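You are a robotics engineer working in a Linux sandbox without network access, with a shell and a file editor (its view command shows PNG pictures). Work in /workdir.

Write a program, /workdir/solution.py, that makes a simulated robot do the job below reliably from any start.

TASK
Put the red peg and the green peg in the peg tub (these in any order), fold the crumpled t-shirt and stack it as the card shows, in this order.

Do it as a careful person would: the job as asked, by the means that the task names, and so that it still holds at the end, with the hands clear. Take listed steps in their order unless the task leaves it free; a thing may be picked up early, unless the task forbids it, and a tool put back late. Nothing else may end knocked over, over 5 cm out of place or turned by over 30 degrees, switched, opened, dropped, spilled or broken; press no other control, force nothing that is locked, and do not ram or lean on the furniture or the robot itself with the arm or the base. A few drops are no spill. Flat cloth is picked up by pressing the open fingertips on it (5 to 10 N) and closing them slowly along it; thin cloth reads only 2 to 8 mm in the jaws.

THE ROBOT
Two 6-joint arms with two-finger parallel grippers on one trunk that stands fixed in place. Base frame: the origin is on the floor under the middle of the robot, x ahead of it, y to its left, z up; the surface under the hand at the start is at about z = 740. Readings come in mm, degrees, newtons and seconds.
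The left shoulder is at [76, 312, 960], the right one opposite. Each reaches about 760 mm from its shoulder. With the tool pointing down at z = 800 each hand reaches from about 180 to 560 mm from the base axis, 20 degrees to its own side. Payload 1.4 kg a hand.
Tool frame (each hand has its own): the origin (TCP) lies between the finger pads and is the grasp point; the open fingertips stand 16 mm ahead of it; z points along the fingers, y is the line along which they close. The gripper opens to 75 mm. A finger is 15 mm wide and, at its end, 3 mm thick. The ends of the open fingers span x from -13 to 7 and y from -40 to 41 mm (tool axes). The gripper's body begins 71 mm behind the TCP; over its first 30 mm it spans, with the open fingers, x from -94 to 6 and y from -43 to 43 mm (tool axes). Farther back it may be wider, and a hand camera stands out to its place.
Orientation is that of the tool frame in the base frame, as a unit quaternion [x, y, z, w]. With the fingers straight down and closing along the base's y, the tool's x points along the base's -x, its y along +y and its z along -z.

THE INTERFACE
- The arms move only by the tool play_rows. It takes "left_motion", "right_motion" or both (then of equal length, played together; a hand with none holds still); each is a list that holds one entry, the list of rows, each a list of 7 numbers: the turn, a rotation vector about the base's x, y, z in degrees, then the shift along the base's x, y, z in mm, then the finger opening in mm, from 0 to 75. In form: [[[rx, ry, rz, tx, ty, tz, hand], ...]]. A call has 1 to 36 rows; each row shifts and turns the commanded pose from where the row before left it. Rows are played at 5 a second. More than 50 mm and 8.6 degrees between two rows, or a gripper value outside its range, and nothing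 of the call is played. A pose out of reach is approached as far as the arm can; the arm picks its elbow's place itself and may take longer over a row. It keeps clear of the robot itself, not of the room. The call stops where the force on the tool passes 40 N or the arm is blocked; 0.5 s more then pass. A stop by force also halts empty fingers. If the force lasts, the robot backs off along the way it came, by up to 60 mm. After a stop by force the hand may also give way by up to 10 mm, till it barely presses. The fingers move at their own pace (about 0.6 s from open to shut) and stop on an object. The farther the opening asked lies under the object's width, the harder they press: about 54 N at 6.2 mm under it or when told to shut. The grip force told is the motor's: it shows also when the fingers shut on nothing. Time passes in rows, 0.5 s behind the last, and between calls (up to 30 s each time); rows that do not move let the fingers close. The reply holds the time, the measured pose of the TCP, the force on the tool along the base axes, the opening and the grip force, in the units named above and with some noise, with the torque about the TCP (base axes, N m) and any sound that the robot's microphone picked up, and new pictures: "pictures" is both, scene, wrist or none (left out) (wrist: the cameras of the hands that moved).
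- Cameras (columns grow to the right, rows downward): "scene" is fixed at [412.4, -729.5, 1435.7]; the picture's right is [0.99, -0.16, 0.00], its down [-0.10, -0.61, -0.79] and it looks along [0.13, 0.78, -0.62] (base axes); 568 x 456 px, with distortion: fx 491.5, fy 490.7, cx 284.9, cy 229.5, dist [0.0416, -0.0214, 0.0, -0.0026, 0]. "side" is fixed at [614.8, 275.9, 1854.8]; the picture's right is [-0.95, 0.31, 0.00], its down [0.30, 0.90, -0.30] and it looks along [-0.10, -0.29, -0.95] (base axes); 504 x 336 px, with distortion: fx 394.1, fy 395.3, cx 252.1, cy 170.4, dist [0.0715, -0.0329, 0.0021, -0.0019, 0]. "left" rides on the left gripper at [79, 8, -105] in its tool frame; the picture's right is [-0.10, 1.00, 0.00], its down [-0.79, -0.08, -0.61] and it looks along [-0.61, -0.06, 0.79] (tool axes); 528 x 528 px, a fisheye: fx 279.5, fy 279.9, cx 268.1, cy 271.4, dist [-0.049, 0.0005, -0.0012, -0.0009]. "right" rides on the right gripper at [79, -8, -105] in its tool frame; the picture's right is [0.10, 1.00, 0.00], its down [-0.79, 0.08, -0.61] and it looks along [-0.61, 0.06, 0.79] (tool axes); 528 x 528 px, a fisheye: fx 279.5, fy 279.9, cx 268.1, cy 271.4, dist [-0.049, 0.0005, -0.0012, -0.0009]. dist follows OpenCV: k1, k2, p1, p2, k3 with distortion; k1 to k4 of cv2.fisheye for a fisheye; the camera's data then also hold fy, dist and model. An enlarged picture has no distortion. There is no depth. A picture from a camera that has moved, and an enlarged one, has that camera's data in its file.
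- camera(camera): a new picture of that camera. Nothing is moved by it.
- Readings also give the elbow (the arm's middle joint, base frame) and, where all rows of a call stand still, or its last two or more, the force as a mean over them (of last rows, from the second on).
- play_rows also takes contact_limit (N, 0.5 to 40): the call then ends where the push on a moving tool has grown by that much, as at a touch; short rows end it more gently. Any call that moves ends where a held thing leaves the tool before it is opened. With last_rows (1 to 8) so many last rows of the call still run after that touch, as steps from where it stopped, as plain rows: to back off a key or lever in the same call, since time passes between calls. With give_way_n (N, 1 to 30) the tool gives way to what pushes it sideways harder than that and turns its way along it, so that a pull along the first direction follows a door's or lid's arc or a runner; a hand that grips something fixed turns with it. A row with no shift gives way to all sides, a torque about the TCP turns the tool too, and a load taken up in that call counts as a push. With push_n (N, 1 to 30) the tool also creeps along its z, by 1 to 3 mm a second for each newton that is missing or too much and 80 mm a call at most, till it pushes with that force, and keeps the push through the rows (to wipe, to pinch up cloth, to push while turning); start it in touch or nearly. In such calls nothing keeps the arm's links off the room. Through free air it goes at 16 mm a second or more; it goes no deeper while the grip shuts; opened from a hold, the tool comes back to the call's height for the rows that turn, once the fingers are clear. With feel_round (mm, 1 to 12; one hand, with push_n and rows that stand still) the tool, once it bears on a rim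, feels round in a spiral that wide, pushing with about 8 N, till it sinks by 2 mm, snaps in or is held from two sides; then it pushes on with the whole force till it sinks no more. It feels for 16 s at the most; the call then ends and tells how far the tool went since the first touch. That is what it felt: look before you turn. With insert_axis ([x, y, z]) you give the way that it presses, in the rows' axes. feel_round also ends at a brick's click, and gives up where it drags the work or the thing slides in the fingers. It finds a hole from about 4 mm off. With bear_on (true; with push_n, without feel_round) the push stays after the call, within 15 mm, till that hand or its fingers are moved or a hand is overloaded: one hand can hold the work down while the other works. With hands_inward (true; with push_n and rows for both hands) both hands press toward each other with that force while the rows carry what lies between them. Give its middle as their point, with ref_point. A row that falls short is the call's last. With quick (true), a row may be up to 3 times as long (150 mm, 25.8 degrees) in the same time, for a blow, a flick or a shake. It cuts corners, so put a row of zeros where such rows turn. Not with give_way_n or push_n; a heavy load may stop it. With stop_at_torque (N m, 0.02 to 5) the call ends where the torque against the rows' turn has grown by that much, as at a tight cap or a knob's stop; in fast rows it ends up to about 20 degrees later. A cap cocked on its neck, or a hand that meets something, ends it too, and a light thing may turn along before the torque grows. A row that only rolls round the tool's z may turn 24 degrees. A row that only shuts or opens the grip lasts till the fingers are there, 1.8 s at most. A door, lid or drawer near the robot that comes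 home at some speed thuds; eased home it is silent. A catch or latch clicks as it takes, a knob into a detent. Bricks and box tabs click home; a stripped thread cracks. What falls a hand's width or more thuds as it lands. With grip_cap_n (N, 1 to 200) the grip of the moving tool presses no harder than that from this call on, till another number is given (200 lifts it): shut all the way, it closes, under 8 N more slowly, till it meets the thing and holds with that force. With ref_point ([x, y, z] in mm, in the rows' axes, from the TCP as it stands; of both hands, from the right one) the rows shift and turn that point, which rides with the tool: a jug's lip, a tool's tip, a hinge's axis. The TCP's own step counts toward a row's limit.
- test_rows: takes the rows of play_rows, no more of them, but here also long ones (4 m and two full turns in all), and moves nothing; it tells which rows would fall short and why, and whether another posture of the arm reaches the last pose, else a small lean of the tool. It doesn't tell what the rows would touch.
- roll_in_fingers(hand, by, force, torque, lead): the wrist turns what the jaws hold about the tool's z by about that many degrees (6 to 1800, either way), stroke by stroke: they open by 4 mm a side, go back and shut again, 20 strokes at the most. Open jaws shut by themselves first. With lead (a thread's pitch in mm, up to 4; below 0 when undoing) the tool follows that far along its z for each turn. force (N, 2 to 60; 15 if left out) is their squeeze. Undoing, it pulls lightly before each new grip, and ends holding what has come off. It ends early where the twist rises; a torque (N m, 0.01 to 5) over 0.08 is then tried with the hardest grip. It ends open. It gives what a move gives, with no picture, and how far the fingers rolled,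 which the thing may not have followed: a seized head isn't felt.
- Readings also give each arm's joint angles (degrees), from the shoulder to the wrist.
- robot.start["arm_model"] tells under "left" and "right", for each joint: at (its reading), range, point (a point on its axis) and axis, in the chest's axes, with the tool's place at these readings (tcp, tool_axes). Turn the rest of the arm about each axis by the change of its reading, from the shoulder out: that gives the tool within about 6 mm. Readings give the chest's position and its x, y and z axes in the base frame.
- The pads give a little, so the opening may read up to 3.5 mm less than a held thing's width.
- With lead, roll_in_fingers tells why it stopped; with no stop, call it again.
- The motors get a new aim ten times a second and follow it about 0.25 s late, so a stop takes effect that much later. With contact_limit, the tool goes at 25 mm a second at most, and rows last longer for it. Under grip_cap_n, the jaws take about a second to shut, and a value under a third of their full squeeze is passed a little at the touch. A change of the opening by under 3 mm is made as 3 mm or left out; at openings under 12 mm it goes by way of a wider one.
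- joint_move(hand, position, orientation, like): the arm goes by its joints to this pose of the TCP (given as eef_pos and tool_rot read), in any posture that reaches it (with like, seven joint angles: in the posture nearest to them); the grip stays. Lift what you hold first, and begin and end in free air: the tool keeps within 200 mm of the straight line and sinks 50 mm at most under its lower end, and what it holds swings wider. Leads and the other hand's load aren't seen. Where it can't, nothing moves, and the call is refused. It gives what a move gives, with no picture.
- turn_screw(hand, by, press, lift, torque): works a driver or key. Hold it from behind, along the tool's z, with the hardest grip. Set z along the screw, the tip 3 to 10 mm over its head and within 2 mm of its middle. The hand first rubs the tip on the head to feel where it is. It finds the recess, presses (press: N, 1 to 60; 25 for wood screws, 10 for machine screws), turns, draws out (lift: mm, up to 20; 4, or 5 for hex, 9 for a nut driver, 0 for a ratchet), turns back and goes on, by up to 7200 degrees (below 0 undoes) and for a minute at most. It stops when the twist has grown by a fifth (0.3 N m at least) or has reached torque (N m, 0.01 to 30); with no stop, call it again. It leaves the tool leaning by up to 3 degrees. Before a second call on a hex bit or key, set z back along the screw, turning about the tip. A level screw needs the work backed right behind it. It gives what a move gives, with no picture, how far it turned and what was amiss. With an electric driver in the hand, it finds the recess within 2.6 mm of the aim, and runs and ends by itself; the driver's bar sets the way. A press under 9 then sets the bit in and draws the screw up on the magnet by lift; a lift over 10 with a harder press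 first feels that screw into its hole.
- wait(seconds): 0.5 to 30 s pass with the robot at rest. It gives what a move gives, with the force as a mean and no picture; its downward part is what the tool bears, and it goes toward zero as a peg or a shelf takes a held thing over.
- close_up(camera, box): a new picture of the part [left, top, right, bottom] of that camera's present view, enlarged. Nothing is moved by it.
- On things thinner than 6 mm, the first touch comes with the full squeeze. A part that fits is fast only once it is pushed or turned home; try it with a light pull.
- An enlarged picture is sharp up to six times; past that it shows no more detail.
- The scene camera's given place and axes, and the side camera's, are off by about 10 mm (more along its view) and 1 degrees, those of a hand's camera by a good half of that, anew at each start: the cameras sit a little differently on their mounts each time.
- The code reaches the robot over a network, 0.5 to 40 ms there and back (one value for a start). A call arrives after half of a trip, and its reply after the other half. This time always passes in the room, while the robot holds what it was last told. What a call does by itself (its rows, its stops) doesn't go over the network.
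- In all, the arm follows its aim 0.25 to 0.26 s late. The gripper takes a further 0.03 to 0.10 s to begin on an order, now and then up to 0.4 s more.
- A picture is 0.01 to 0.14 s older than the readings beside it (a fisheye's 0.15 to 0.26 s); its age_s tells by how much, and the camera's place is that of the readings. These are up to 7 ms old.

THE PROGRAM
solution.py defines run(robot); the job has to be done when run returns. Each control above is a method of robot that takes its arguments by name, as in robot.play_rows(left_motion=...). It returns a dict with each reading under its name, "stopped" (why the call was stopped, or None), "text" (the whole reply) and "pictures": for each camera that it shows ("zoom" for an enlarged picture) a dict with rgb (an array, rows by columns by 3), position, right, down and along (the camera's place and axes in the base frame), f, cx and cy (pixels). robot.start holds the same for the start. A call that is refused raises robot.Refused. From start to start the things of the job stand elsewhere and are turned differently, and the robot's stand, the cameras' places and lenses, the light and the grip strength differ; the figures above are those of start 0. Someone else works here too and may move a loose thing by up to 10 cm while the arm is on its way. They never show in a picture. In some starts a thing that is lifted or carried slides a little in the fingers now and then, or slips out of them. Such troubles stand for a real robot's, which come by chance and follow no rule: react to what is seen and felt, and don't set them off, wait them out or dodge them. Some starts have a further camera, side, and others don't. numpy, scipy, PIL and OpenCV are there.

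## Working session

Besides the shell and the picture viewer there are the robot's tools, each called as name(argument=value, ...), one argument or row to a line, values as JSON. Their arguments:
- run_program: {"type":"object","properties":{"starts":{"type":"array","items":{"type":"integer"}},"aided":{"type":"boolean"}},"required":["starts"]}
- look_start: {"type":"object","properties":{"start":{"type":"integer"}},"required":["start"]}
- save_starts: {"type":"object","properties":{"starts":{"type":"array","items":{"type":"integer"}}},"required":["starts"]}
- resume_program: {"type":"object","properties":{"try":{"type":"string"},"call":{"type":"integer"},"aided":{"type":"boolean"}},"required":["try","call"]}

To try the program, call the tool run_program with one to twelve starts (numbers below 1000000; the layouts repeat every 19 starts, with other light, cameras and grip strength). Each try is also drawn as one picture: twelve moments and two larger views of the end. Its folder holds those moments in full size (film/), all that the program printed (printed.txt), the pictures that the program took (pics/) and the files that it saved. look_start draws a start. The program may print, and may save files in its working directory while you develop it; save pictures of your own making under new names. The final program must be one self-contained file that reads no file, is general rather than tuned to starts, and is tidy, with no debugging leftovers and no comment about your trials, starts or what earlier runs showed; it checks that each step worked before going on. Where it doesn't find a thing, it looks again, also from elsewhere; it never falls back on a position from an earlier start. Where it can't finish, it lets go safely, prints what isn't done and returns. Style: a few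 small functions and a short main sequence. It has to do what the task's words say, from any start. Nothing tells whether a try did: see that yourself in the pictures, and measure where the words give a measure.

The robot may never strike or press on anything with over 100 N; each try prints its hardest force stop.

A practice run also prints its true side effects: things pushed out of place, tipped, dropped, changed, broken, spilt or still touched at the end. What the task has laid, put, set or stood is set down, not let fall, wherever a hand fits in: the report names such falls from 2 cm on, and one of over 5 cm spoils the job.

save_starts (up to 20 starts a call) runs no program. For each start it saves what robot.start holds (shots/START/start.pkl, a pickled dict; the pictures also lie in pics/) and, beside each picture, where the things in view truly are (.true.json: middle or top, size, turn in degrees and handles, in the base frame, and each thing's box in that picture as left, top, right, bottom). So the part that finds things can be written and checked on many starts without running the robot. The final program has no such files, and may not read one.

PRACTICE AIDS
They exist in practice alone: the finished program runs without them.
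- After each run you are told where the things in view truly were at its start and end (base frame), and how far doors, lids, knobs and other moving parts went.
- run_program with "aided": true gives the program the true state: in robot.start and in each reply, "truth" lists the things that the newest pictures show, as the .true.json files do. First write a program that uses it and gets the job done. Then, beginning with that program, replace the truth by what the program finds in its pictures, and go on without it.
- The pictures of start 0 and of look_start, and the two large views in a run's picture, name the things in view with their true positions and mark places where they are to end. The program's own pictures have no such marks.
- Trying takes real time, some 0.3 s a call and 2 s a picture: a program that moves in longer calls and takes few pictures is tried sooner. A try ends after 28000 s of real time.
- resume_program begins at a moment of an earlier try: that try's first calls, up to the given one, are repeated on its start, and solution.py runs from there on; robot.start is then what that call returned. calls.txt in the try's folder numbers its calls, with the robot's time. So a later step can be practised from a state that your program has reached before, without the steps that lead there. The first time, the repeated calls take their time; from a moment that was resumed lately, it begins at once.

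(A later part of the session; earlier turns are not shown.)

```bash
cd /workdir/my; cat fold.py m2.py dev.py
```

```text
# ---------------------------------------------------------------- folding

AT_HEM = {'left': (-115, 12, 0), 'right': (-68, -6, 0)}
HEM_UP = {'left': (-120, 18, 10), 'right': (-68, -6, 0)}
OVER_THE_FOLD = ((0, 0.96), (0.7, 0.55), (1, 0.12))
FOLDED = np.array([(-96, 103), (96, 103), (96, 322), (-96, 322)])
STRIP_WIDTH = 182.0


def flip(rig, hand, edge, end, blocks, tug=(0, 0)):
    """Turns a flap over, so that a place on its edge comes to lie at end; a tug on the way down draws the rest of it in."""
    if take_edges(rig, {hand: (edge, unit(end - edge))}, blocks, 22, 30):
        spot, radius = rig.aim[hand], length(end - edge) / 2
        rig.go({hand: [pose(spot[:2] + share * (end - spot[:2]) + pull * np.array(tug), max(18, height * radius), spot[3], (1 - share) * spot[4])
                       for share, height, pull in ((0.12, 0.42, 0), (0.5, 0.85, 0.4), (0.85, 0.55, 1), (1, 0, 0))]}, 150)
        rig.let_go([hand], 30)


def fold_sides(rig, shirt, flat, blocks):
    """Turns the far side in by its sleeve, and then the hem's corners that haven't followed; gives the strip if its sides are straight."""
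    near = np.median(shirt.sides(flat, range(160, 300, 20))[:, 0])
    folds = {'left': near, 'right': np.clip(near + STRIP_WIDTH + 6, 90, 101)}
    for _ in range(3):
        if (reach := shirt.sides(flat, [325])[0, 1]) > folds['right'] + 50:
            log('far', folds, round(reach))  # dev
            flip(rig, 'right', flat.place((reach, 325)), flat.place((2 * folds['right'] + 10 - reach, 343)), blocks, 25 * flat.axes[1])
            shirt = see_shirt(rig, blocks)
    for hand in ('right', 'left'):
        side = -SIDES[hand]
        u, v = flat.own(shirt.hem_corner(flat, side))
        log('strip', shirt.sides(flat, range(20, 420, 40)).T.astype(int).tolist(), hand, round(u), round(v))  # dev
        if side * (u - folds[hand]) > 14:
            rig.dash({other(hand): PARK[other(hand)]})
            flip(rig, hand, flat.place((u, v + 15)), flat.place((2 * folds[hand] - 10 * side - u, 10)), blocks)
            shirt = see_shirt(rig, blocks)
    log('strip', shirt.sides(flat, range(20, 420, 40)).T.astype(int).tolist())  # dev
    sides = shirt.sides(flat, range(70, 390, 20))
    log('straight', abs(sides - np.median(sides, 0)).max().round(), abs(np.diff(sides) - STRIP_WIDTH).max().round())  # dev
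    return shirt if np.all(abs(sides - np.median(sides, 0)) < 30) and np.all(abs(np.diff(sides) - STRIP_WIDTH) < 30) else None


def take_hem(rig, strip, flat):
    """Takes the two corners of the strip's hem, the near one with the left hand."""
    def spot_for(hand, deeper):
        side, inset = -SIDES[hand], 9 + deeper / 2.5
        v = strip.sides(flat, middle + side * np.array([15, 35, 55]), 0)[:, 0].max()
        u = strip.sides(flat, [v + 20])[0, int(side > 0)]
        return pose(flat.place((u - side * (inset - 1), v + inset)), 0, *AT_HEM[hand], grip=36 + deeper)

    middle = flat.own(strip.places)[:, 0].mean()
    rig.dash({'left': moved(spot_for('left', 0), -10, 100, 130), 'right': moved(spot_for('right', 0), 40, 0, 150)})
    return take(rig, BASE, spot_for, 80)


def fold_in_half(rig, strip, flat, blocks):
    """Lifts the hem, draws the strip along by it till its collar is in reach of both hands, looks where that is and lays the hem on the shoulders; gives the place of the fold."""
    if not take_hem(rig, strip, flat):
        return None
    held = {hand: flat.own(rig.tip(hand)[:2]) for hand in BASE}
    outline, middle = flat.own(hull(strip.places)), np.mean(list(held.values()), 0)
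    drawn = np.array([415, min(50, free_y(blocks, 490) + 80)]) - flat.place(middle)
    laid = rig.go({hand: [pose(flat.place(uv) + share * drawn, height, *HEM_UP[hand]) for share, height in ((0.1, 50), (1, 170))] for hand, uv in held.items()}, 140)
    if laid:
        view = rig.look('right')
        snap(rig, 'drawn', view, blocks)  # dev
        beyond = WORK.points()[..., 1] < rig.tip('right')[1] - 210
        misfit, now = Shirt(view, blocks).fit(outline, flat.x + np.r_[drawn - 65 * flat.axes[1], 0], beyond)
        shift = strip.sides(flat, range(300, 400, 20)).mean() - middle[0]
        crease = (outline[:, 1].max() - 64) / 2
        log('half', held, drawn, flat.x, now.x, '%.3f' % misfit, round(shift), round(crease))  # dev
        laid = rig.go({hand: [pose(now.place((u + shift, crease + along * (crease - v))), height * crease, *HEM_UP[hand]) for along, height in OVER_THE_FOLD]
                       for hand, (u, v) in held.items()}, 140)
    rig.let_go(BASE, 34, None if laid else 60, 55)
    rig.dash({'left': PARK['left']})
    return now.place((middle[0] + shift, crease + 25)) if laid else None


def look_down(rig, hand, xy, yaw):
    """A view from above a place."""
    rig.dash({hand: pose(xy, 275, yaw, grip=OPEN), other(hand): PARK[other(hand)]})
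    return rig.look(hand)


def see_packet(rig, fold, blocks):
    """The folded shirt and where it lies, if it is square and of the pile's width."""
    view = look_down(rig, 'right', fold + (15, -30), -25)
    snap(rig, 'packet', view, blocks)  # dev
    shirt = Shirt(view, blocks, 18)
    if shirt.area < LEAST_AREA:
        return None
    misfit, flat = shirt.fit(FOLDED, np.r_[shirt.places.mean(0), -95], shirt.mask | True)
    width = np.median(np.diff(shirt.sides(flat, range(130, 290, 20))))
    log('packet', fold, flat.x, '%.3f' % misfit, round(width), shirt.sides(flat, range(110, 330, 30)).T.astype(int).tolist(), shirt.sides(flat, range(-75, 76, 30), 0).T.astype(int).tolist())  # dev
    return (shirt, flat) if misfit < 0.25 and abs(width - STRIP_WIDTH - 8) < 24 else None


# ---------------------------------------------------------------- stacking

PILE_TOP = 42.0
STACKED = (229, 189, 52, 0)
SUN, SUN_TO_COLLAR, WAVES_WIDTH = (-2, 4), 115.0, 128.0
STROKE = ((95, 4, 220), (46, 4, 100), (47.2, OPEN, 6.5), (48.4, OPEN, 6.5), (49.6, OPEN, 6.5), (95, OPEN, 200))
PAT = ((100, 20, 220), (34, 20, 80), (100, 20, 200))
SMOOTHING = ((-55, 0, 0, STROKE), (5, 0, 0, STROKE), (60, 0, 0, STROKE), *((ahead, aside, -90, PAT) for ahead, aside in ((-90, -70), (-90, 70), (-96, 28), (-96, -28), (-50, -74), (-50, 74))))


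def see_pile(rig, pile):
    view = look_down(rig, 'left', pile.centre, 0)
    snap(rig, 'pile', view, [pile])  # dev
    return view


def print_on(view, pile):
    """Where the sun and the waves of the topmost print lie, in the pile's axes."""
    found = ([own for own in map(pile.own, blobs(agreed([view], colour, STACKED[2]), 600)) if length(own.mean(0)) < 125] for colour in ('red', 'teal'))
    return [max(blots, key=len, default=np.empty((0, 2))) for blots in found]


def take_fold(rig, packet, flat):
    """Takes all layers of the folded shirt at the middle of its fold with the left hand; gives how far it reaches from there, or None."""
    u = packet.sides(flat, range(130, 220, 20)).mean()
    v = np.median(packet.sides(flat, u + np.array([-20, 0, 20]), 0)[:, 0])
    rig.dash({'right': PARK['right']})
    if take(rig, ['left'], lambda hand, deeper: pose(flat.place((u, v + 14 + deeper / 2)), 0, flat.facing + 90, grip=44 + deeper), 110, 2.9):
        log('held', flat.own(rig.tip('left')[:2]), round(u), round(v), np.percentile(flat.own(packet.places)[:, 1], 99))  # dev
        return np.percentile(flat.own(packet.places)[:, 1], 99) - flat.own(rig.tip('left')[:2])[1]


def over(pile, ahead, aside, height, yaw, grip=0):
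    """A waypoint over the pile; near the robot the hand leans away from it."""
    xy = np.maximum(pile.place((ahead, aside)), (186, -np.inf))
    back = max(0, 182 + abs(way(yaw)) @ (79, 43) - xy[0]) / 2
    return pose(xy, height, pile.facing + yaw, *back * way(yaw) * (-1, 1), grip)


def roll_onto(rig, pile, reach):
    """Drags the shirt by its fold out over the pile and rolls it back onto it; its collar end stays down all the way, which keeps the flaps shut."""
    held, top = rig.aim['left'], PILE_TOP
    out = ((-15, -75, 0.76 * reach, -5), (0, 0, top + 0.68 * reach, -25), (55, 40, top + 0.72 * reach, -65), (130, 32, top + 0.72 * reach, -90),
           (100 + 0.5 * reach, 24, top + 0.68 * reach, -90), (128 + 0.6 * reach, 22, 0.75 * reach, -90))
    back = ((165, 19, 0.88 * reach), (90, 13, 0.86 * reach), (20, 7, 0.76 * reach), (-55, 2, 112), (101 - reach, 0, top + 18))
    rolled = rig.go({'left': [moved(held, 0, 5, 70), moved(held, -15, 25, 0.68 * reach), *(over(pile, *step) for step in out)]}, 180) and holds(rig, 'left')
    glance(rig, 'far')  # dev
    rolled = rolled and rig.go({'left': [over(pile, *step, -90) for step in back]}, 180) and holds(rig, 'left')
    glance(rig, 'laid')  # dev
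    rig.let_go(['left'], 34, None if rolled else 80, 60)
    return rolled


def smooth(rig, pile):
    """Spreads the stacked shirt's front out by opening the fingers on it, and pats its fold down."""
    for ahead, aside, yaw, steps in SMOOTHING:
        if not rig.go({'left': [over(pile, ahead, aside, height, yaw, grip) for height, grip, _ in steps]}, [step[2] for step in steps]):
            rig.let_go(['left'], 20, rise=60)


def lies_square(view, pile):
    """Whether the shirt covers the pile edge on edge, with its print spread flat and, like its collar, straight and in the middle."""
    sun, waves = print_on(view, pile)
    cloth = min(map(pile.own, blobs(agreed([view], 'cloth', STACKED[2]), LEAST_AREA)), key=lambda own: length(own.mean(0)), default=[])
    if not (len(sun) and len(waves) and len(cloth)):
        return False
    low, high = np.percentile(cloth - (3, 1), (0.2, 99.8), 0)
    overhang = np.array([-low, high]) - np.array(STACKED[:2]) / 2
    offset, skew = sun.mean(0) - SUN, wrap(2 * spread(waves)[0] + 180) / 2
    collar = offset[1] + SUN_TO_COLLAR * np.radians(skew - 3)
    log('over', overhang.round().tolist(), 'sun', offset, 'skew', round(skew), 'collar', round(collar), 'waves', np.ptp(waves[:, 1]).round())  # dev
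    return (overhang.max() < 19 and overhang.sum(0).max() < 23 and np.ptp(waves[:, 1]) > WAVES_WIDTH - 5
            and np.all(abs(offset) < 20) and abs(collar) < 21 and abs(skew) < 7)


def stack(rig, fold, blocks):
    """Turns the folded shirt over onto the pile and smooths it; tells whether it lies square there, or None if it wasn't taken."""
    pile = blocks[0] = find_pile([see_pile(rig, blocks[0])]) or blocks[0]
    packet = see_packet(rig, fold, blocks)
    reach = packet and take_fold(rig, *packet)
    if not reach:
        return None
    if not roll_onto(rig, pile, reach):
        return False
    lies_square(see_pile(rig, pile), pile)  # dev
    smooth(rig, pile)
    view = see_pile(rig, pile)  # dev
    log('smooth', lies_square(view, pile))  # dev
    log(thing(rig.last, 'yellow t-shirt'), thing(rig.last, 'folded yellow t-shirt'))  # dev
    return lies_square(view, pile)  # dev
    return lies_square(see_pile(rig, pile), pile)


def fetch(rig, blocks):
    """Brings the shirt from the pile, or from beside it, to the free part of the table; tells whether the hand got hold of it."""
    pile = blocks[0]
    beside = agreed([see_pile(rig, pile)], 'yellow', 15) & (pile.distance(MAP.points()[..., :2]) > 45) & (MAP.points()[..., 0] < 600)
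    spot = over(pile, -20, 0, PILE_TOP + 8, -90, 50)
    if (places := max(blobs(beside, 6000), key=len, default=None)) is not None:
        xy = places[length(places - BASE['left'][:2]).argsort()[len(places) // 8]]
        spot = grasp_pose('left', xy, unit(places.mean(0) - xy), 40, 60, blocks)
    log('fetch', places is not None and len(places) * 4, spot)  # dev
    if spot is None or not take(rig, ['left'], lambda hand, deeper: moved(spot, grip=spot[6] + deeper / 2)):
        return False
    laid = rig.go({'left': [moved(rig.aim['left'], z=150), *(pose((350, y), height, bearing('left', (350, y))) for y, height in ((spot[1], 420), (-170, 420), (-220, 50)))]})
    glance(rig, 'fetched')  # dev
    rig.let_go(['left'], 50, None if laid else 80)
    return True


# ---------------------------------------------------------------- the job

LAST_ROUND = 200.0


def fold_and_stack(rig, blocks):
    """Folds and stacks the shirt, and begins anew wherever a step comes out badly; gives what isn't done, or None."""
    while rig.last['time_s'] < PATIENCE:
        found = lay_face_down(rig, blocks)
        if rig.last['time_s'] > 400:  # dev
            break  # dev
        strip = found and fold_sides(rig, *found, blocks)
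        fold = strip and fold_in_half(rig, strip, found[1], blocks)
        neat = None if fold is None else stack(rig, fold, blocks)
        log('NEAT', neat)  # dev
        if neat:
            return None
        if neat is not None and rig.last['time_s'] > PATIENCE - LAST_ROUND:
            return "the t-shirt is folded, but doesn't lie neatly on the pile"
        if (neat is not None or not found) and not any(rig.last['time_s'] < PATIENCE and fetch(rig, blocks) for _ in range(2)):
            break
    return "the t-shirt isn't folded and stacked"


def do_job(rig):
    """Gives what isn't done, or None."""
    rig.draw_in()
    views = rig.survey()
    pile = find_pile(views) or find_pile(rig.survey())
    tub, left = stow_pegs(rig, views, [pile] if pile else [])
    if left:
        return f"not in the tub: {' and '.join(left)} peg; the t-shirt isn't folded and stacked"
    if not pile:
        return "the pile wasn't found, so the t-shirt isn't folded and stacked"
    return fold_and_stack(rig, [pile, tub])


def run(robot):
    rig = Rig(robot)
    try:
        undone = do_job(rig)
    except robot.Refused as refusal:
        undone = f'the job was broken off, as a move was refused ({refusal})'
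        for hand in BASE:
            rig.settle(hand, rig.width(hand) * (rig.width(hand) > 20))
            rig.let_go([hand], 40, 80 if holds(rig, hand) else None)
    rig.dash(PARK)
    print(f'Not done: {undone}.' if undone else 'Done.')


# ---------------------------------------------------------------- dev helpers
import os, pickle, time
np.set_printoptions(suppress=True, linewidth=200, precision=1)
T0 = time.time()
START = int(os.getcwd().split('start')[-1].split('_')[0]) if 'start' in os.getcwd() else -1
CALLS = [0]


def log(*a):
    with open('log.txt', 'a') as f:
        print(*a, file=f)


def report(rig, rows, first):
    r = rig.last
    odd = [l for l in r['text'].split('\n') if not l.startswith(('time_s', 'left_', 'right_', 'chest', 'left joints allow', 'right joints allow'))]
    log('  [%.1f|%.0f]' % (r['time_s'], time.time() - T0), *['%s %s e%s F%s w%.1f f%.0f' % (h[0], np.round(rig.tip(h)).astype(int), np.round(-rig.step(h, *rig.read(h))[[3, 4, 5, 0, 1, 2]] * -1).astype(int) if first + 36 >= len(rows[h]) else '-', np.round(r[h + '_force']).astype(int), rig.width(h), r[h + '_finger_force']) for h in rows], *odd)


def thing(r, name):
    return [t for t in r.get('truth', []) if t['name'] == name and 'centre' in t]


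SEQ = [0]


def keep(tag, rig, **data):
    """Saves a state with the truth."""
    SEQ[0] += 1
    t = thing(rig.last, 'yellow t-shirt')
    if t:
        t = t[0]
        log('##', SEQ[0], tag, 't=%.1f' % rig.last['time_s'], 'open', t['lies_open'], 'top', t['top_z'], np.array(t['own_corners'] + [t['neck']]).astype(int).tolist())
    else:
        log('##', SEQ[0], tag, 't=%.1f' % rig.last['time_s'])
    state = {k: v for k, v in vars(rig).items() if k not in ('robot', 'last', 'table', 'hidden')}
    data = {k: (vars(v) if isinstance(v, View) else v) for k, v in data.items()}
    pickle.dump(dict(tag=tag, truth=t, time=rig.last['time_s'], state=state, **data), open('k%02d_%s.pkl' % (SEQ[0], tag), 'wb'))
    if not os.path.exists('rig.pkl'):
        pickle.dump((rig.table, rig.hidden), open('rig.pkl', 'wb'))


def restore(robot, path):
    rig = Rig(robot)
    d = pickle.load(open(path, 'rb'))
    vars(rig).update(d['state'])
    rig.table, rig.hidden = pickle.load(open(os.path.dirname(path) + '/rig.pkl', 'rb'))
    return rig, d


def snap(rig, tag, view, blocks, **data):
    import sys
    tag = tag or {'lay_face_down': 'look', 'fold_sides': 'strip', 'trim': 'strip', 'see_packet': 'packet'}.get(sys._getframe(2).f_code.co_name, 'other')
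    rig.last['truth'] = rig.robot.camera(camera='scene').get('truth', []) if AIDED[0] else []
    keep(tag, rig, view=view, blocks=[vars(b) for b in blocks], **data)


AIDED = [True]


def glance(rig, tag):
    if AIDED[0]:
        r = rig.robot.camera(camera='scene')
        from PIL import Image
        SEQ[0] += 1
        Image.fromarray(r['pictures']['scene']['rgb']).save('p%02d_%s.png' % (SEQ[0], tag))
        for t in thing(r, 'yellow t-shirt'):
            log('##', tag, 't=%.1f' % rig.last['time_s'], 'top', t['top_z'], np.array(t['own_corners'] + [t['neck']]).astype(int).tolist())

FORCE = [1.0] * (START in (39, 43, 46, 50))
```

```bash
cd /workdir/my; cat shirt.py rig.py; sed -n '/^def ready_to_fold/,$p' old/spread_052.py; grep -h -c '^fetch' ../runs/05[234]_start*/log.txt | tr '\n' ' '; grep -n "def crowding" -A12 *.py; cat /tmp/g1.py; head -20 kin.py
```

```text
# ---------------------------------------------------------------- seeing the shirt

WORK = Grid((100, -800), (800, 400), 2.0)
HALF = np.array([(158, 0), (164, 256), (205, 250), (235, 340), (139, 397), (53, 438), (0, 420)])
WHOLE = np.r_[HALF, HALF[-2::-1] * (-1, 1)]
YOKELESS_HALF = np.array([(152, 0), (160, 210), (245, 265), (240, 295), (150, 300), (0, 312)])
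SHAPES = {'flat': (WHOLE, -90), 'diagonal': (WHOLE, -38), 'mirrored': (WHOLE, 38), 'yokeless': (np.r_[YOKELESS_HALF, YOKELESS_HALF[::-1] * (-1, 1)], 180)}
FAR_SLEEVE = ((150, 235), (300, 235), (300, 460), (125, 460))
HOLD_LINE = 325.0
CLEAR_OF_HOLD = WORK.points()[..., 0] > HOLD_LINE


class Flat:
    """Where the shirt lies if it is flat. Its own axes: u from its middle to the left of the way it faces, v from its hem."""

    def __init__(self, x):
        self.x, self.facing = x, wrap(x[2])
        self.axes = np.array([way(x[2] + 90), way(x[2])])
        self.hem = x[:2] - 215 * self.axes[1]

    def place(self, uv):
        return self.hem + np.asarray(uv) @ self.axes

    def own(self, xy):
        return (xy - self.hem) @ self.axes.T


class Shirt:
    """The loose shirt as a view shows it."""

    def __init__(self, view, blocks, height=3):
        rgb, seen = view.above(WORK, height)
        masks = colours(rgb)
        for block in blocks:
            seen &= ~ndimage.binary_dilation(block.cover(view, WORK), iterations=6)
        parts, count = ndimage.label(ndimage.binary_opening(ndimage.binary_closing(masks['cloth'] & seen, iterations=2)))
        self.mask = ndimage.binary_fill_holes(parts == np.argmax([0, *ndimage.sum(masks['yellow'], parts, range(1, count + 1))])) & (count > 0)
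        self.evidence = np.where(self.mask, 1, np.where(seen & ~masks['dark'], -1, -0.3))
        self.places = WORK.xy(np.argwhere(self.mask))
        self.area = len(self.places) * WORK.cell ** 2
        self.shows_print = (self.mask & masks['teal']).sum() * WORK.cell ** 2 > 200

    def around(self, place):
        return self.places[length(self.places - place) < 40]

    def edge(self, place):
        """A place on the outline, and the way from there into the cloth."""
        return place, unit(self.around(place).mean(0) - place)

    def bluntness(self, place):
        """The share of a place's surroundings that is cloth."""
        return len(self.around(place)) * WORK.cell ** 2 / (np.pi * 40 ** 2)

    def tips(self, toward):
        """The corners of the outline, those farthest in a direction and the sharp ones first."""
        return sorted(hull(self.places), key=lambda place: 200 * self.bluntness(place) - place @ toward)

    def fit(self, outline, guess, region):
        """The share of the cloth in a region that doesn't match an outline, and where near a guess that matches best."""
        evidence = self.evidence * region
        flat = Flat(climb(lambda x: evidence[WORK.fill(Flat(x).place(outline))].sum(), guess, (15, 15, 8)))
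        return (WORK.fill(flat.place(outline)) != self.mask)[region].sum() / max(1, (self.mask & region).sum()), flat

    def recognise(self):
        """The name of the shape that it lies in (None if it is none of the known ones), how ill it fits, and where."""
        found = [(0.115, None, None)]
        for shape, (outline, facing) in SHAPES.items():
            misfit, flat = self.fit(outline, np.r_[320, self.places[:, 1].mean(), facing], CLEAR_OF_HOLD)
            if shape == 'flat':
                misfit, flat = self.fit(outline, flat.x, CLEAR_OF_HOLD & ~WORK.fill(flat.place(FAR_SLEEVE)))
            if self.area > 83000 and flat.x[0] > 240 and abs(wrap(flat.facing - facing)) < 22:
                found.append((misfit, shape, flat))
        misfit, shape, flat = min(found, key=lambda fit: fit[0])
        log('fit', shape, flat and flat.x, '%.3f' % misfit, self.shows_print, self.area)  # dev
        return shape, misfit, flat

    def hem_corner(self, flat, side):
        """The outline's corner at the hem, on the side of high (1) or low (-1) u."""
        gaps = length(self.places - flat.place((158 * side, 0)))
        near = self.places[gaps < gaps.min() + 70]
        return near[(flat.own(near) @ (side, -1)).argmax()]

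    def sides(self, flat, vs, axis=1):
        """The lowest and the highest u of the outline at each of these v, or with axis 0 the other way round."""
        own = flat.own(self.places)
        return np.array([np.percentile(band, (0, 100)) if len(band := own[abs(own[:, axis] - v) < 4, 1 - axis]) else (0, 0) for v in vs])


# ---------------------------------------------------------------- the two arms

def pose(xy, height, yaw, tilt=0.0, lean=0.0, grip=0.0):
    """A waypoint: the place of the fingertips, the turn of the tool and the opening."""
    return np.array([xy[0], xy[1], TABLE + height, yaw, tilt, lean, grip], float)


def other(hand):
    return 'left' if hand == 'right' else 'right'


def motion(rows, first=0):
    """As many rows as one call takes."""
    return {hand + '_motion': [np.array(r[first:first + 36]).tolist()] for hand, r in rows.items()}


class Rig:
    """Moves the fingertips along waypoints and takes pictures whose pose is known."""

    def __init__(self, robot):
        self.robot, self.last = robot, robot.start
        self.errors = {hand: np.zeros(12) for hand in BASE}
        self.sent, self.aim, self.hidden, self.table = {}, {}, {}, None
        for hand in BASE:
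            self.settle(hand, OPEN)

    def settle(self, hand, grip):
        """Takes the place where the hand is as its aim."""
        self.sent[hand] = self.read(hand)
        pos, rot = bent(hand, *self.sent[hand], self.errors[hand])
        yaw, tilt, lean = Rot.from_matrix(rot @ tool(0)).as_euler('ZYX', degrees=True)
        self.aim[hand] = np.r_[pos + rot @ TIP, bearing(hand, pos) + wrap(yaw - bearing(hand, pos)), -tilt, lean, grip]

    def read(self, hand):
        return np.array(self.last[hand + '_eef_pos']), Rot.from_quat(self.last[hand + '_tool_rot']).as_matrix()

    def tip(self, hand):
        pos, rot = bent(hand, *self.read(hand), self.errors[hand])
        return pos + rot @ TIP

    def width(self, hand):
        return self.last[hand + '_grip_width']

    def order(self, hand, waypoint):
        """The pose that the motors must read to bring the fingertips to a waypoint."""
        tip, rot = bent(hand, waypoint[:3], tool(*waypoint[3:6]), -self.errors[hand])
        rot = within_reach(hand, tip, rot)
        return tip - rot @ TIP, rot

    def step(self, hand, pos, rot):
        return np.r_[Rot.from_matrix(rot @ self.sent[hand][1].T).as_rotvec(degrees=True), pos - self.sent[hand][0]]

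    def rows(self, goals, speed, quick):
        """Rows that take the hands from their aims to the goals together."""
        limits = np.array([min(speed / 5, 120 if quick else 44), 25 if quick else 8.3])
        gaps = [goals[hand] - self.aim[hand] for hand in goals]
        count = int(np.ceil(max(1, *(length(gap[:3]) / limits[0] for gap in gaps), *(length(gap[3:6]) / limits[1] for gap in gaps))))
        rows = {hand: [] for hand in goals}
        for share in np.arange(1, count + 1) / count:
            waypoints = {hand: self.aim[hand] + share * gap for hand, gap in zip(goals, gaps)}
            orders = {hand: self.order(hand, waypoint) for hand, waypoint in waypoints.items()}
            parts = int(np.ceil(max(1, *(length(self.step(hand, *order)[:3]) / limits[1] for hand, order in orders.items()))))
            for left in range(parts, 0, -1):
                for hand, order in orders.items():
                    step = np.round(self.step(hand, *order) / left, 1)
                    self.sent[hand] = self.sent[hand][0] + step[3:], turn(step[:3]) @ self.sent[hand][1]
                    rows[hand].append([*step, waypoints[hand][6]])
        self.aim.update({hand: goal.copy() for hand, goal in goals.items()})
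        return rows

    def play(self, rows, **options):
        """Plays rows in as many calls as they need; tells whether all were played."""
        for first in range(0, len(next(iter(rows.values()))), 36):
            self.last = self.robot.play_rows(**motion(rows, first), **options)
            report(self, rows, first)  # dev
            short = bool(self.last['stopped']) or 'out of reach' in self.last['text']
            if short:
                for hand in rows:
                    self.settle(hand, rows[hand][first:first + 36][-1][6])
                return False
        return True

    def plan(self, paths, speed, quick):
        """Rows that take each hand through its waypoints, leg by leg together."""
        paths = {hand: np.atleast_2d(path) for hand, path in paths.items()}
        legs = [self.rows({hand: path[min(i, len(path) - 1)] for hand, path in paths.items()}, pace, quick)
                for i, pace in enumerate(np.broadcast_to(speed, max(map(len, paths.values()))))]
        return {hand: [row for leg in legs for row in leg[hand]] for hand in paths}

    def go(self, paths, speed=240.0, **options):
        return self.play(self.plan(paths, speed, options.get('quick')), **options)

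    def can(self, paths):
        """Whether the arms would get through their waypoints, clear of each other."""
        kept = dict(self.sent), dict(self.aim)
        rows = self.plan(paths, 600, True)
        self.sent, self.aim = kept
        text = self.robot.test_rows(**motion(rows))['text']
        log('can', text[:170])  # dev
        return 'fall short' not in text

    def grip(self, hands, opening):
        """Opens or shuts the fingers where they are."""
        for _ in range(2):
            if self.go({hand: np.r_[self.aim[hand][:6], opening] for hand in hands}):
                return

    def let_go(self, hands, opening, height=None, rise=110):
        """Opens the fingers, after sinking straight down to a height if one is given, and lifts the hands clear."""
        if height is not None:
            self.go({hand: np.r_[self.aim[hand][:2], TABLE + height, self.aim[hand][3:]] for hand in hands}, 160)
        self.go({hand: [np.r_[self.aim[hand][:6] + (0, 0, up, 0, 0, 0), opening] for up in (1.2, 2.4, 3.6, rise)] for hand in hands}, [6.5, 6.5, 6.5, 220])

    def shot(self, hand):
        return hand, self.read(hand), self.robot.camera(camera=hand)['pictures'][hand]

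    def look(self, hand):
        self.last = self.robot.wait(seconds=0.5)
        return locate(self.shot(hand), self.hidden[hand] & (self.width(hand) > 60), self.errors[hand], self.table)

    def dash(self, paths):
        """A quick move of empty hands through free air."""
        return self.go(paths, 450, quick=True)

    def draw_in(self):
        """Draws both hands in toward their shoulders before they swing to the front, clear of anything beside the table."""
        self.go({hand: [pose(BASE[hand][:2] + 190 * way(angle), 260, angle, 30, grip=OPEN) for angle in (bearing(hand, self.aim[hand]), 0)] for hand in BASE})

    def tour(self):
        """Shots of the table from many poses of both hands."""
        shots = []
        for poses in SURVEY:
            self.go({hand: np.r_[p, OPEN] for hand, p in zip(BASE, poses)})
            shots += [self.shot(hand) for hand in BASE]
        return shots

    def survey(self):
        """Views of the whole table; the first time it learns the errors of both arms from them."""
        shots = self.tour()
        if self.table is not None:
            return [locate(shot, self.hidden[shot[0]], self.errors[shot[0]], self.table) for shot in shots]
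        masks = {hand: finger_mask([View(shot[2]) for shot in shots if shot[0] == hand]) for hand in BASE}
        self.hidden = {hand: ndimage.binary_dilation(mask, iterations=3) for hand, mask in masks.items()}
        self.errors, views = calibrate(shots, self.hidden, {hand: finger_tips(mask) for hand, mask in masks.items()})
        self.table = chart(views)
        return views

    def overview(self, hand):
        """A view from high above, with the other hand out of the way."""
        self.dash({other(hand): PARK[other(hand)], hand: OVERVIEW[hand]})
        return self.look(hand)


SURVEY = [((300, 260, 980, -10, 0, 0), (330, -150, 980, 20, 0, 0)),
          ((430, 230, 920, 10, 0, 0), (430, -330, 920, -20, 0, 0)),
          ((480, 130, 940, -30, 12, 0), (440, -420, 950, -70, 0, 0)),
          ((350, 130, 930, -80, 0, 0), (480, -200, 930, 50, 8, 0)),
          ((335, 110, 1110, -140, -17, 18), (400, -400, 960, 60, 0, 0)),
          ((260, 300, 980, -30, 0, 0), (300, -215, 1090, 140, -20, -13))]
OVERVIEW = {'left': np.r_[SURVEY[-2][0], OPEN], 'right': np.r_[SURVEY[-1][1], OPEN]}
PARK = {'left': pose((235, 295), 220, -10, grip=OPEN), 'right': pose((280, -450), 220, -10, grip=OPEN)}
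def ready_to_fold(shirt, flat):
    """Whether the shirt lies smooth and face down, with its near shoulder turned in at the right place."""
    near, far = shirt.sides(flat, range(300, 400, 20))[:, 0], shirt.sides(flat, range(30, 220, 30))[:, 1]
    log('near', shirt.sides(flat, range(20, 420, 40)).T.astype(int).tolist(), shirt.sides(flat, range(-90, 150, 20), 0).T.astype(int).tolist())  # dev
    return not shirt.shows_print and np.all(abs(near + HALF_WIDTH + 1) < 23) and np.all(abs(far - 160) < 16)


def next_hold(shirt, shape, flat, trailing, count):
    """The tips to string the shirt out by, the best first, and the side to take that tip to; the aim is a hem corner at the left and the opposite sleeve at the right."""
    tips = shirt.tips(way(90 * SIDES[trailing] if trailing else -50 - 7 * (count % 3)))
    if shape in ('yokeless', 'flat' if shirt.shows_print else 'mirrored'):
        return [shirt.hem_corner(flat, 1 if shirt.shows_print else -1), *tips], 'left'
    if not trailing and shirt.area < 60000:
        return shirt.tips(way(-90)), 'left'
    return tips, 'right'


def lay_face_down(rig, blocks):
    """Spreads the shirt by its ends till it lies face down with its near side in; gives it and where it lies, or None if it isn't to be had."""
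    trailing, count = None, 0
    while rig.last['time_s'] < PATIENCE and (shirt := see_shirt(rig, blocks)).area > LEAST_AREA:
        shape, misfit, flat = shirt.recognise()
        if shape == 'flat' and misfit < 0.033 and ready_to_fold(shirt, flat):
            return shirt, flat
        ends = {hand: shirt.edge(shirt.tips(way(90 * side))[0]) for hand, side in SIDES.items()}
        tips, side = next_hold(shirt, shape, flat, trailing, count := count + 1)
        if (turn_over(rig, shirt, flat, ends['left'], blocks) if shape == 'diagonal' else
                trailing and length(ends['left'][0] - ends['right'][0]) > 420 and spread_out(rig, ends, blocks)):
            trailing = None
        elif string_out(rig, shirt, tips, side, blocks):
            trailing = other(side)
        else:
            return None
30 0 0 30 0 0 16 0 26 0 28 0 2 1 1 0 0 0 1 0 1 0 0 0 0 0 0 0 0 0 0 0 0 1 0 0 kin.py:106:def crowding(tip, rot, blocks):
kin.py-107-    """How deep the hand would stand in the things on the table."""
kin.py-108-    parts = tip + HAND_SKIN @ rot.T
kin.py-109-    return sum(np.minimum(8 - block.distance(parts[:, :2]), TABLE + block.size[2] + 8 - parts[:, 2]).max().clip(0) for block in blocks)
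kin.py-110-
kin.py-111-
kin.py-112-def stance(hand, tip, along, strict, blocks=(), steepest=40, leans=(0, -8, 8, -16, 16), tilt=0):
kin.py-113-    """The cost and the turn (yaw, tilt, lean) of the easiest way to bring the fingertips to tip, closing across the heading along."""
kin.py-114-    ahead, best = bearing(hand, tip), (np.inf, None)
kin.py-115-    turns = itertools.product(ahead + np.arange(-110, 111, 10), range(-20, steepest + 1, 5), leans)
kin.py-116-    for cost, *turned in sorted((strict * wrap(2 * (y - along)) ** 2 / 240 + abs(y - ahead) / 20 + abs(t - tilt) / 2 + abs(l), y, t, l) for y, t, l in turns):
kin.py-117-        if cost < min(best[0], 110) and slack(hand, tip - 8 * UP, tool(*turned)) >= 3:
kin.py-118-            best = min(best, (cost + 2 * crowding(tip, tool(*turned), blocks), turned))
snap=glance=lambda *a,**k:0
for s,k in ((30,8),(35,8),(35,16),(29,6),(29,22),(33,32),(36,8),(36,13),(21,10),(21,9),(30,7),(36,7)):
    f='/workdir/runs/053_start%d/k%02d_look.pkl'%(s,k); d=pickle.load(open(f,'rb'))
    blocks=[Block(b['centre'],b['facing'],b['size']) for b in d['blocks']]
    files[:]=[f]; robot.t=-1e4
    log('CASE',s,k)
    try: lay_face_down(rig,blocks)
    except Done: pass
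for s in (21,24,30,33):
    g=lambda p: sorted(glob.glob('/workdir/runs/053_start%d/k??_%s.pkl'%(s,p)))
    k=g('packet')[0]; P=g('pile'); i=[n for n,p in enumerate(P) if p>k][0]
    S=[p for p in g('strip') if p<k]; L=[p for p in g('look') if p<S[-1]][-1]; S=[p for p in S if p>L]
    d=pickle.load(open(P[i],'rb')); blocks=[Block(d['blocks'][0]['centre'],d['blocks'][0]['facing'],PILE)]
    files[:]=[L,*S,[p for p in g('drawn') if p<k][-1],P[i-1],k,P[i],P[i+1],P[i+1]]
    log('CASE',s); rig.dash(PARK)
    found=lay_face_down(rig,blocks); strip=fold_sides(rig,*found,blocks); fold=fold_in_half(rig,strip,found[1],blocks)
    log('RESULT',stack(rig,fold,blocks)); log('FETCH',fetch(rig,blocks))
import itertools

import cv2
import numpy as np
from scipy import ndimage, optimize, stats
from scipy.spatial.transform import Rotation as Rot

TABLE = 740.0
BASE = {'left': np.array([60.0, 300.0, 960.0]), 'right': np.array([60.0, -300.0, 960.0])}
UP = np.array([0.0, 0.0, 1.0])
OPEN = 75.0
EASY_STRETCH = 502.0
TIP = np.array([0.0, 0.0, 16.0])
HAND_CORNERS = np.array([[79, 0, -121], [-94, 43, -100], [-94, -43, -100], [6, 43, -100], [6, -43, -100]])
HAND_SKIN = np.array([[x, side * y, z] for xs, y, z in (((-13, 7), 26, 0), ((-41, 7), 33, -30), ((-69, 7), 40, -60), ((-94, 6), 43, -87), ((97,), 25, -115))
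                      for x in xs for side in (-1, 1)])


# ---------------------------------------------------------------- geometry of the arms
```

```bash
cd /workdir; python3 my/seq.py 054 | cut -c1-330; cat /tmp/f4.py; nproc; uptime
```

```text
054 38  1:-31(H1) 2:-42(S1) 3:-54(H1,S1) 4:DIAG+100z2(H1,?) 5:FLAT116/021 FOLD(S1) STACK
054 39  1:-31(H1) 2:-50(S1) 3:-+55(H1,S1) 4:DIAG+104z1(H1,?) 5:FLAT111/046(H2,S1) 6:FLAT+115/051(H1,?) 7:-+98(H2) 8:-72(H2,S2) 9:-80(N) 10:-58(H1,N) 11:FLAT+101/028(H1) 12:-+55(H1,?) 13:-+86(N) 14:-+58(H1,N) 15:-+82(S1) 16:-64(S2,S1) 17:-64(H2) 18:-+73(S2,H2)
054 40  1:-30(?) 2:-+52(S1) 3:-+60(S2,S1) 4:YOKE98(H1) 5:-59(H1,S1) 6:DIAG98z16(H1,?) 7:FLAT98/051(H2,S1) 8:FLAT+119/097(H1) 9:-+58(H1,?) 10:-+83(S1) 11:-66(H1,S1) 12:DIAG+102z2(H1,?) 13:FLAT102/026(H2,S1) 14:FLAT+114/051(H1,N) 15:FLAT88/022(?,S1) 16:-+103(H1) 17:-+52(H1,N) 18:-+82(S1) 19:-57(S2,S1)
054 41  1:-30(?) 2:-+49(S1) 3:-62(H1,S1) 4:DIAG+106z1(H1,?) 5:FLAT117/011 FOLD(S1) STACK
054 42  1:-31(?) 2:-47(N) 3:-63(H1,?) 4:-82(S1) 5:-53(H1,S1) 6:DIAG+108z2(H1,?) 7:FLAT103/030(H2,S1) 8:FLAT+106/057(H1,N) 9:-+100(H2) 10:-58(H2,N) 11:-34(N) 12:-54(?,H1) 13:-+75(H2) 14:-67(?) 15:-+60(?) 16:-60(S2) 17:-+55(?) 18:-61(S2,?) 19:-+58(?) 20:-+61(?,N)
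054 43  1:-31(?) 2:-+44(?) 3:-54(H1,?) 4:-77(H2) 5:-68(H2,S2) 6:-87(S1) 7:-66(S1,S2) 8:YOKE108(H2) 9:-68(H2,S2) 10:DIAG92z2(H2,H1) 11:FLAT+104/023(H1) 12:-+66(H1,S1) 13:DIAG+91z2(H1,?) 14:FLAT118/016 FOLD(S1) STACK
054 44  1:-31(?) 2:-47(S1) 3:-+65(H1,S1) 4:DIAG+103z2(H1,?) 5:FLAT127/020(?,S1) 6:FLAT+115/025(H1,?) 7:-+62(H1,S1) 8:DIAG+92z3(H1,?) 9:FLAT113/034(?,S1) 10:-+112(?) 11:-+60(?,N) 12:-+84(S1) 13:-73(S2,S1)
054 45  1:-32(?) 2:-+46(S1) 3:-+60(S2,S1) 4:YOKE109(H1) 5:-61(H1,S1) 6:DIAG91z18(H1,?) 7:FLAT110/037(S1) 8:-+67(H1,?) 9:DIAG98z9(H1,?) 10:FLAT111/024(S1) 11:-59(H1,S1) 12:DIAG91z6(?) 13:-+47(H1,N) 14:-+75(N) 15:-53(H1,N) 16:-+32(S1) 17:-54(N,?) 18:-64(S2) 19:-62(S2,S1)
054 46  1:-30(H1) 2:-45(S1) 3:-+56(S2,S1) 4:YOKE96(H1) 5:-71(H1,S1) 6:DIAG99z14(H1,?) 7:FLAT104/070(H2,S1) 8:FLAT+135/034(H1,?) 9:FLAT110/046(H2,S1) 10:DIAG+103z16(S2) 11:-+77(S2,H2) 12:MIRR+97(S1) 13:-+67(S2,S1) 14:YOKE105(H1) 15:-58(H1,S1) 16:DIAG96z9(H1,?) 17:FLAT115/010
054 48  1:-32(?) 2:-+57(S1) 3:FLAT+100/097(H1,S1) 4:DIAG+84z5(H1,H2) 5:FLAT115/022 FOLD(S1) STACK
054 49  1:-31(?) 2:-+45(S1) 3:-+66(H1,S1) 4:DIAG+101z2(H1,?) 5:FLAT113/013 FOLD(S1) STACK
054 50  1:-30(?) 2:-43(S1) 3:-+60(H1,S1) 4:DIAG+89z2(H1,?) 5:FLAT107/013(?,S1) 6:FLAT+112/042(H1,N) 7:FLAT+95/040(H2) 8:-71(H2,S2) 9:DIAG109z2(H2,?) 10:FLAT+90/070(H1) 11:-+67(H1,S1) 12:DIAG+89z4(H1,?) 13:FLAT89/049(H2,S1) 14:-+98(?) 15:-+66(?,S1) 16:DIAG+97z6(H1,?) 17:FLAT+92/066(?) 18:-63(H2,S2) 19:DIAG89z2(H2,?)
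import sys,glob,pickle,os,re
os.makedirs('/tmp/x_start1',exist_ok=True); os.chdir('/tmp/x_start1')
exec(open('/workdir/solution.py').read())
def view_of(d):
    v=View.__new__(View); vars(v).update(d); return v
def blk(b):
    v=Block.__new__(Block); vars(v).update(b); return v
L='''good 052_start4/k07 052_start12/k05 052_start15/k05 052_start3/k18 052_start8/k05 052_start0/k05 054_start41/k05 054_start49/k05 054_start38/k05 053_start21/k13 053_start24/k15 053_start30/k11 053_start33/k05 054_start48/k05
A 052_start2/k10 052_start2/k34 052_start2/k39 052_start7/k05 052_start11/k07 052_start11/k12 052_start11/k20 053_start21/k09 053_start26/k07 053_start30/k07 053_start35/k07 053_start35/k15 053_start35/k21 053_start36/k07 054_start40/k07 054_start45/k07 054_start45/k10 054_start46/k07 052_start3/k15
B 054_start39/k05 054_start40/k13 054_start42/k07 054_start50/k05 052_start2/k05 052_start3/k12 052_start11/k35 053_start32/k05 053_start32/k11 053_start37/k20 054_start50/k13 054_start44/k09
C 052_start7/k17 053_start26/k12 053_start26/k15 054_start44/k05'''
for line in L.split('\n'):
  kind,*fs=line.split()
  for f in fs:
    d=pickle.load(open('/workdir/runs/'+f+'_look.pkl','rb')); s=Shirt(view_of(d['view']),[blk(b) for b in d['blocks']])
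    shape,mis,flat=s.recognise()
    if flat is None: mis,flat=s.fit(WHOLE,np.r_[320,s.places[:,1].mean(),-90],CLEAR_OF_HOLD)
    vs=np.arange(120,390,20); near=np.polyfit(vs,s.sides(flat,vs)[:,0],1)
    q=np.array([30,120,215,325]); w=s.sides(flat,q)[:,1]-np.polyval(near,q)
    c=flat.own(s.hem_corner(flat,1))
    print(kind,f,shape,'%.3f'%mis,int(s.area/1000),'fac',int(flat.facing),'near',np.polyval(near,(30,350)).astype(int),'w',w.astype(int),'corner',c.astype(int),int(c[0]-np.polyval(near,c[1])), bool(ready_to_fold(s,flat)))
2
 19:14:23 up  2:32,  0 users,  load average: 0.00, 0.00, 0.00
```

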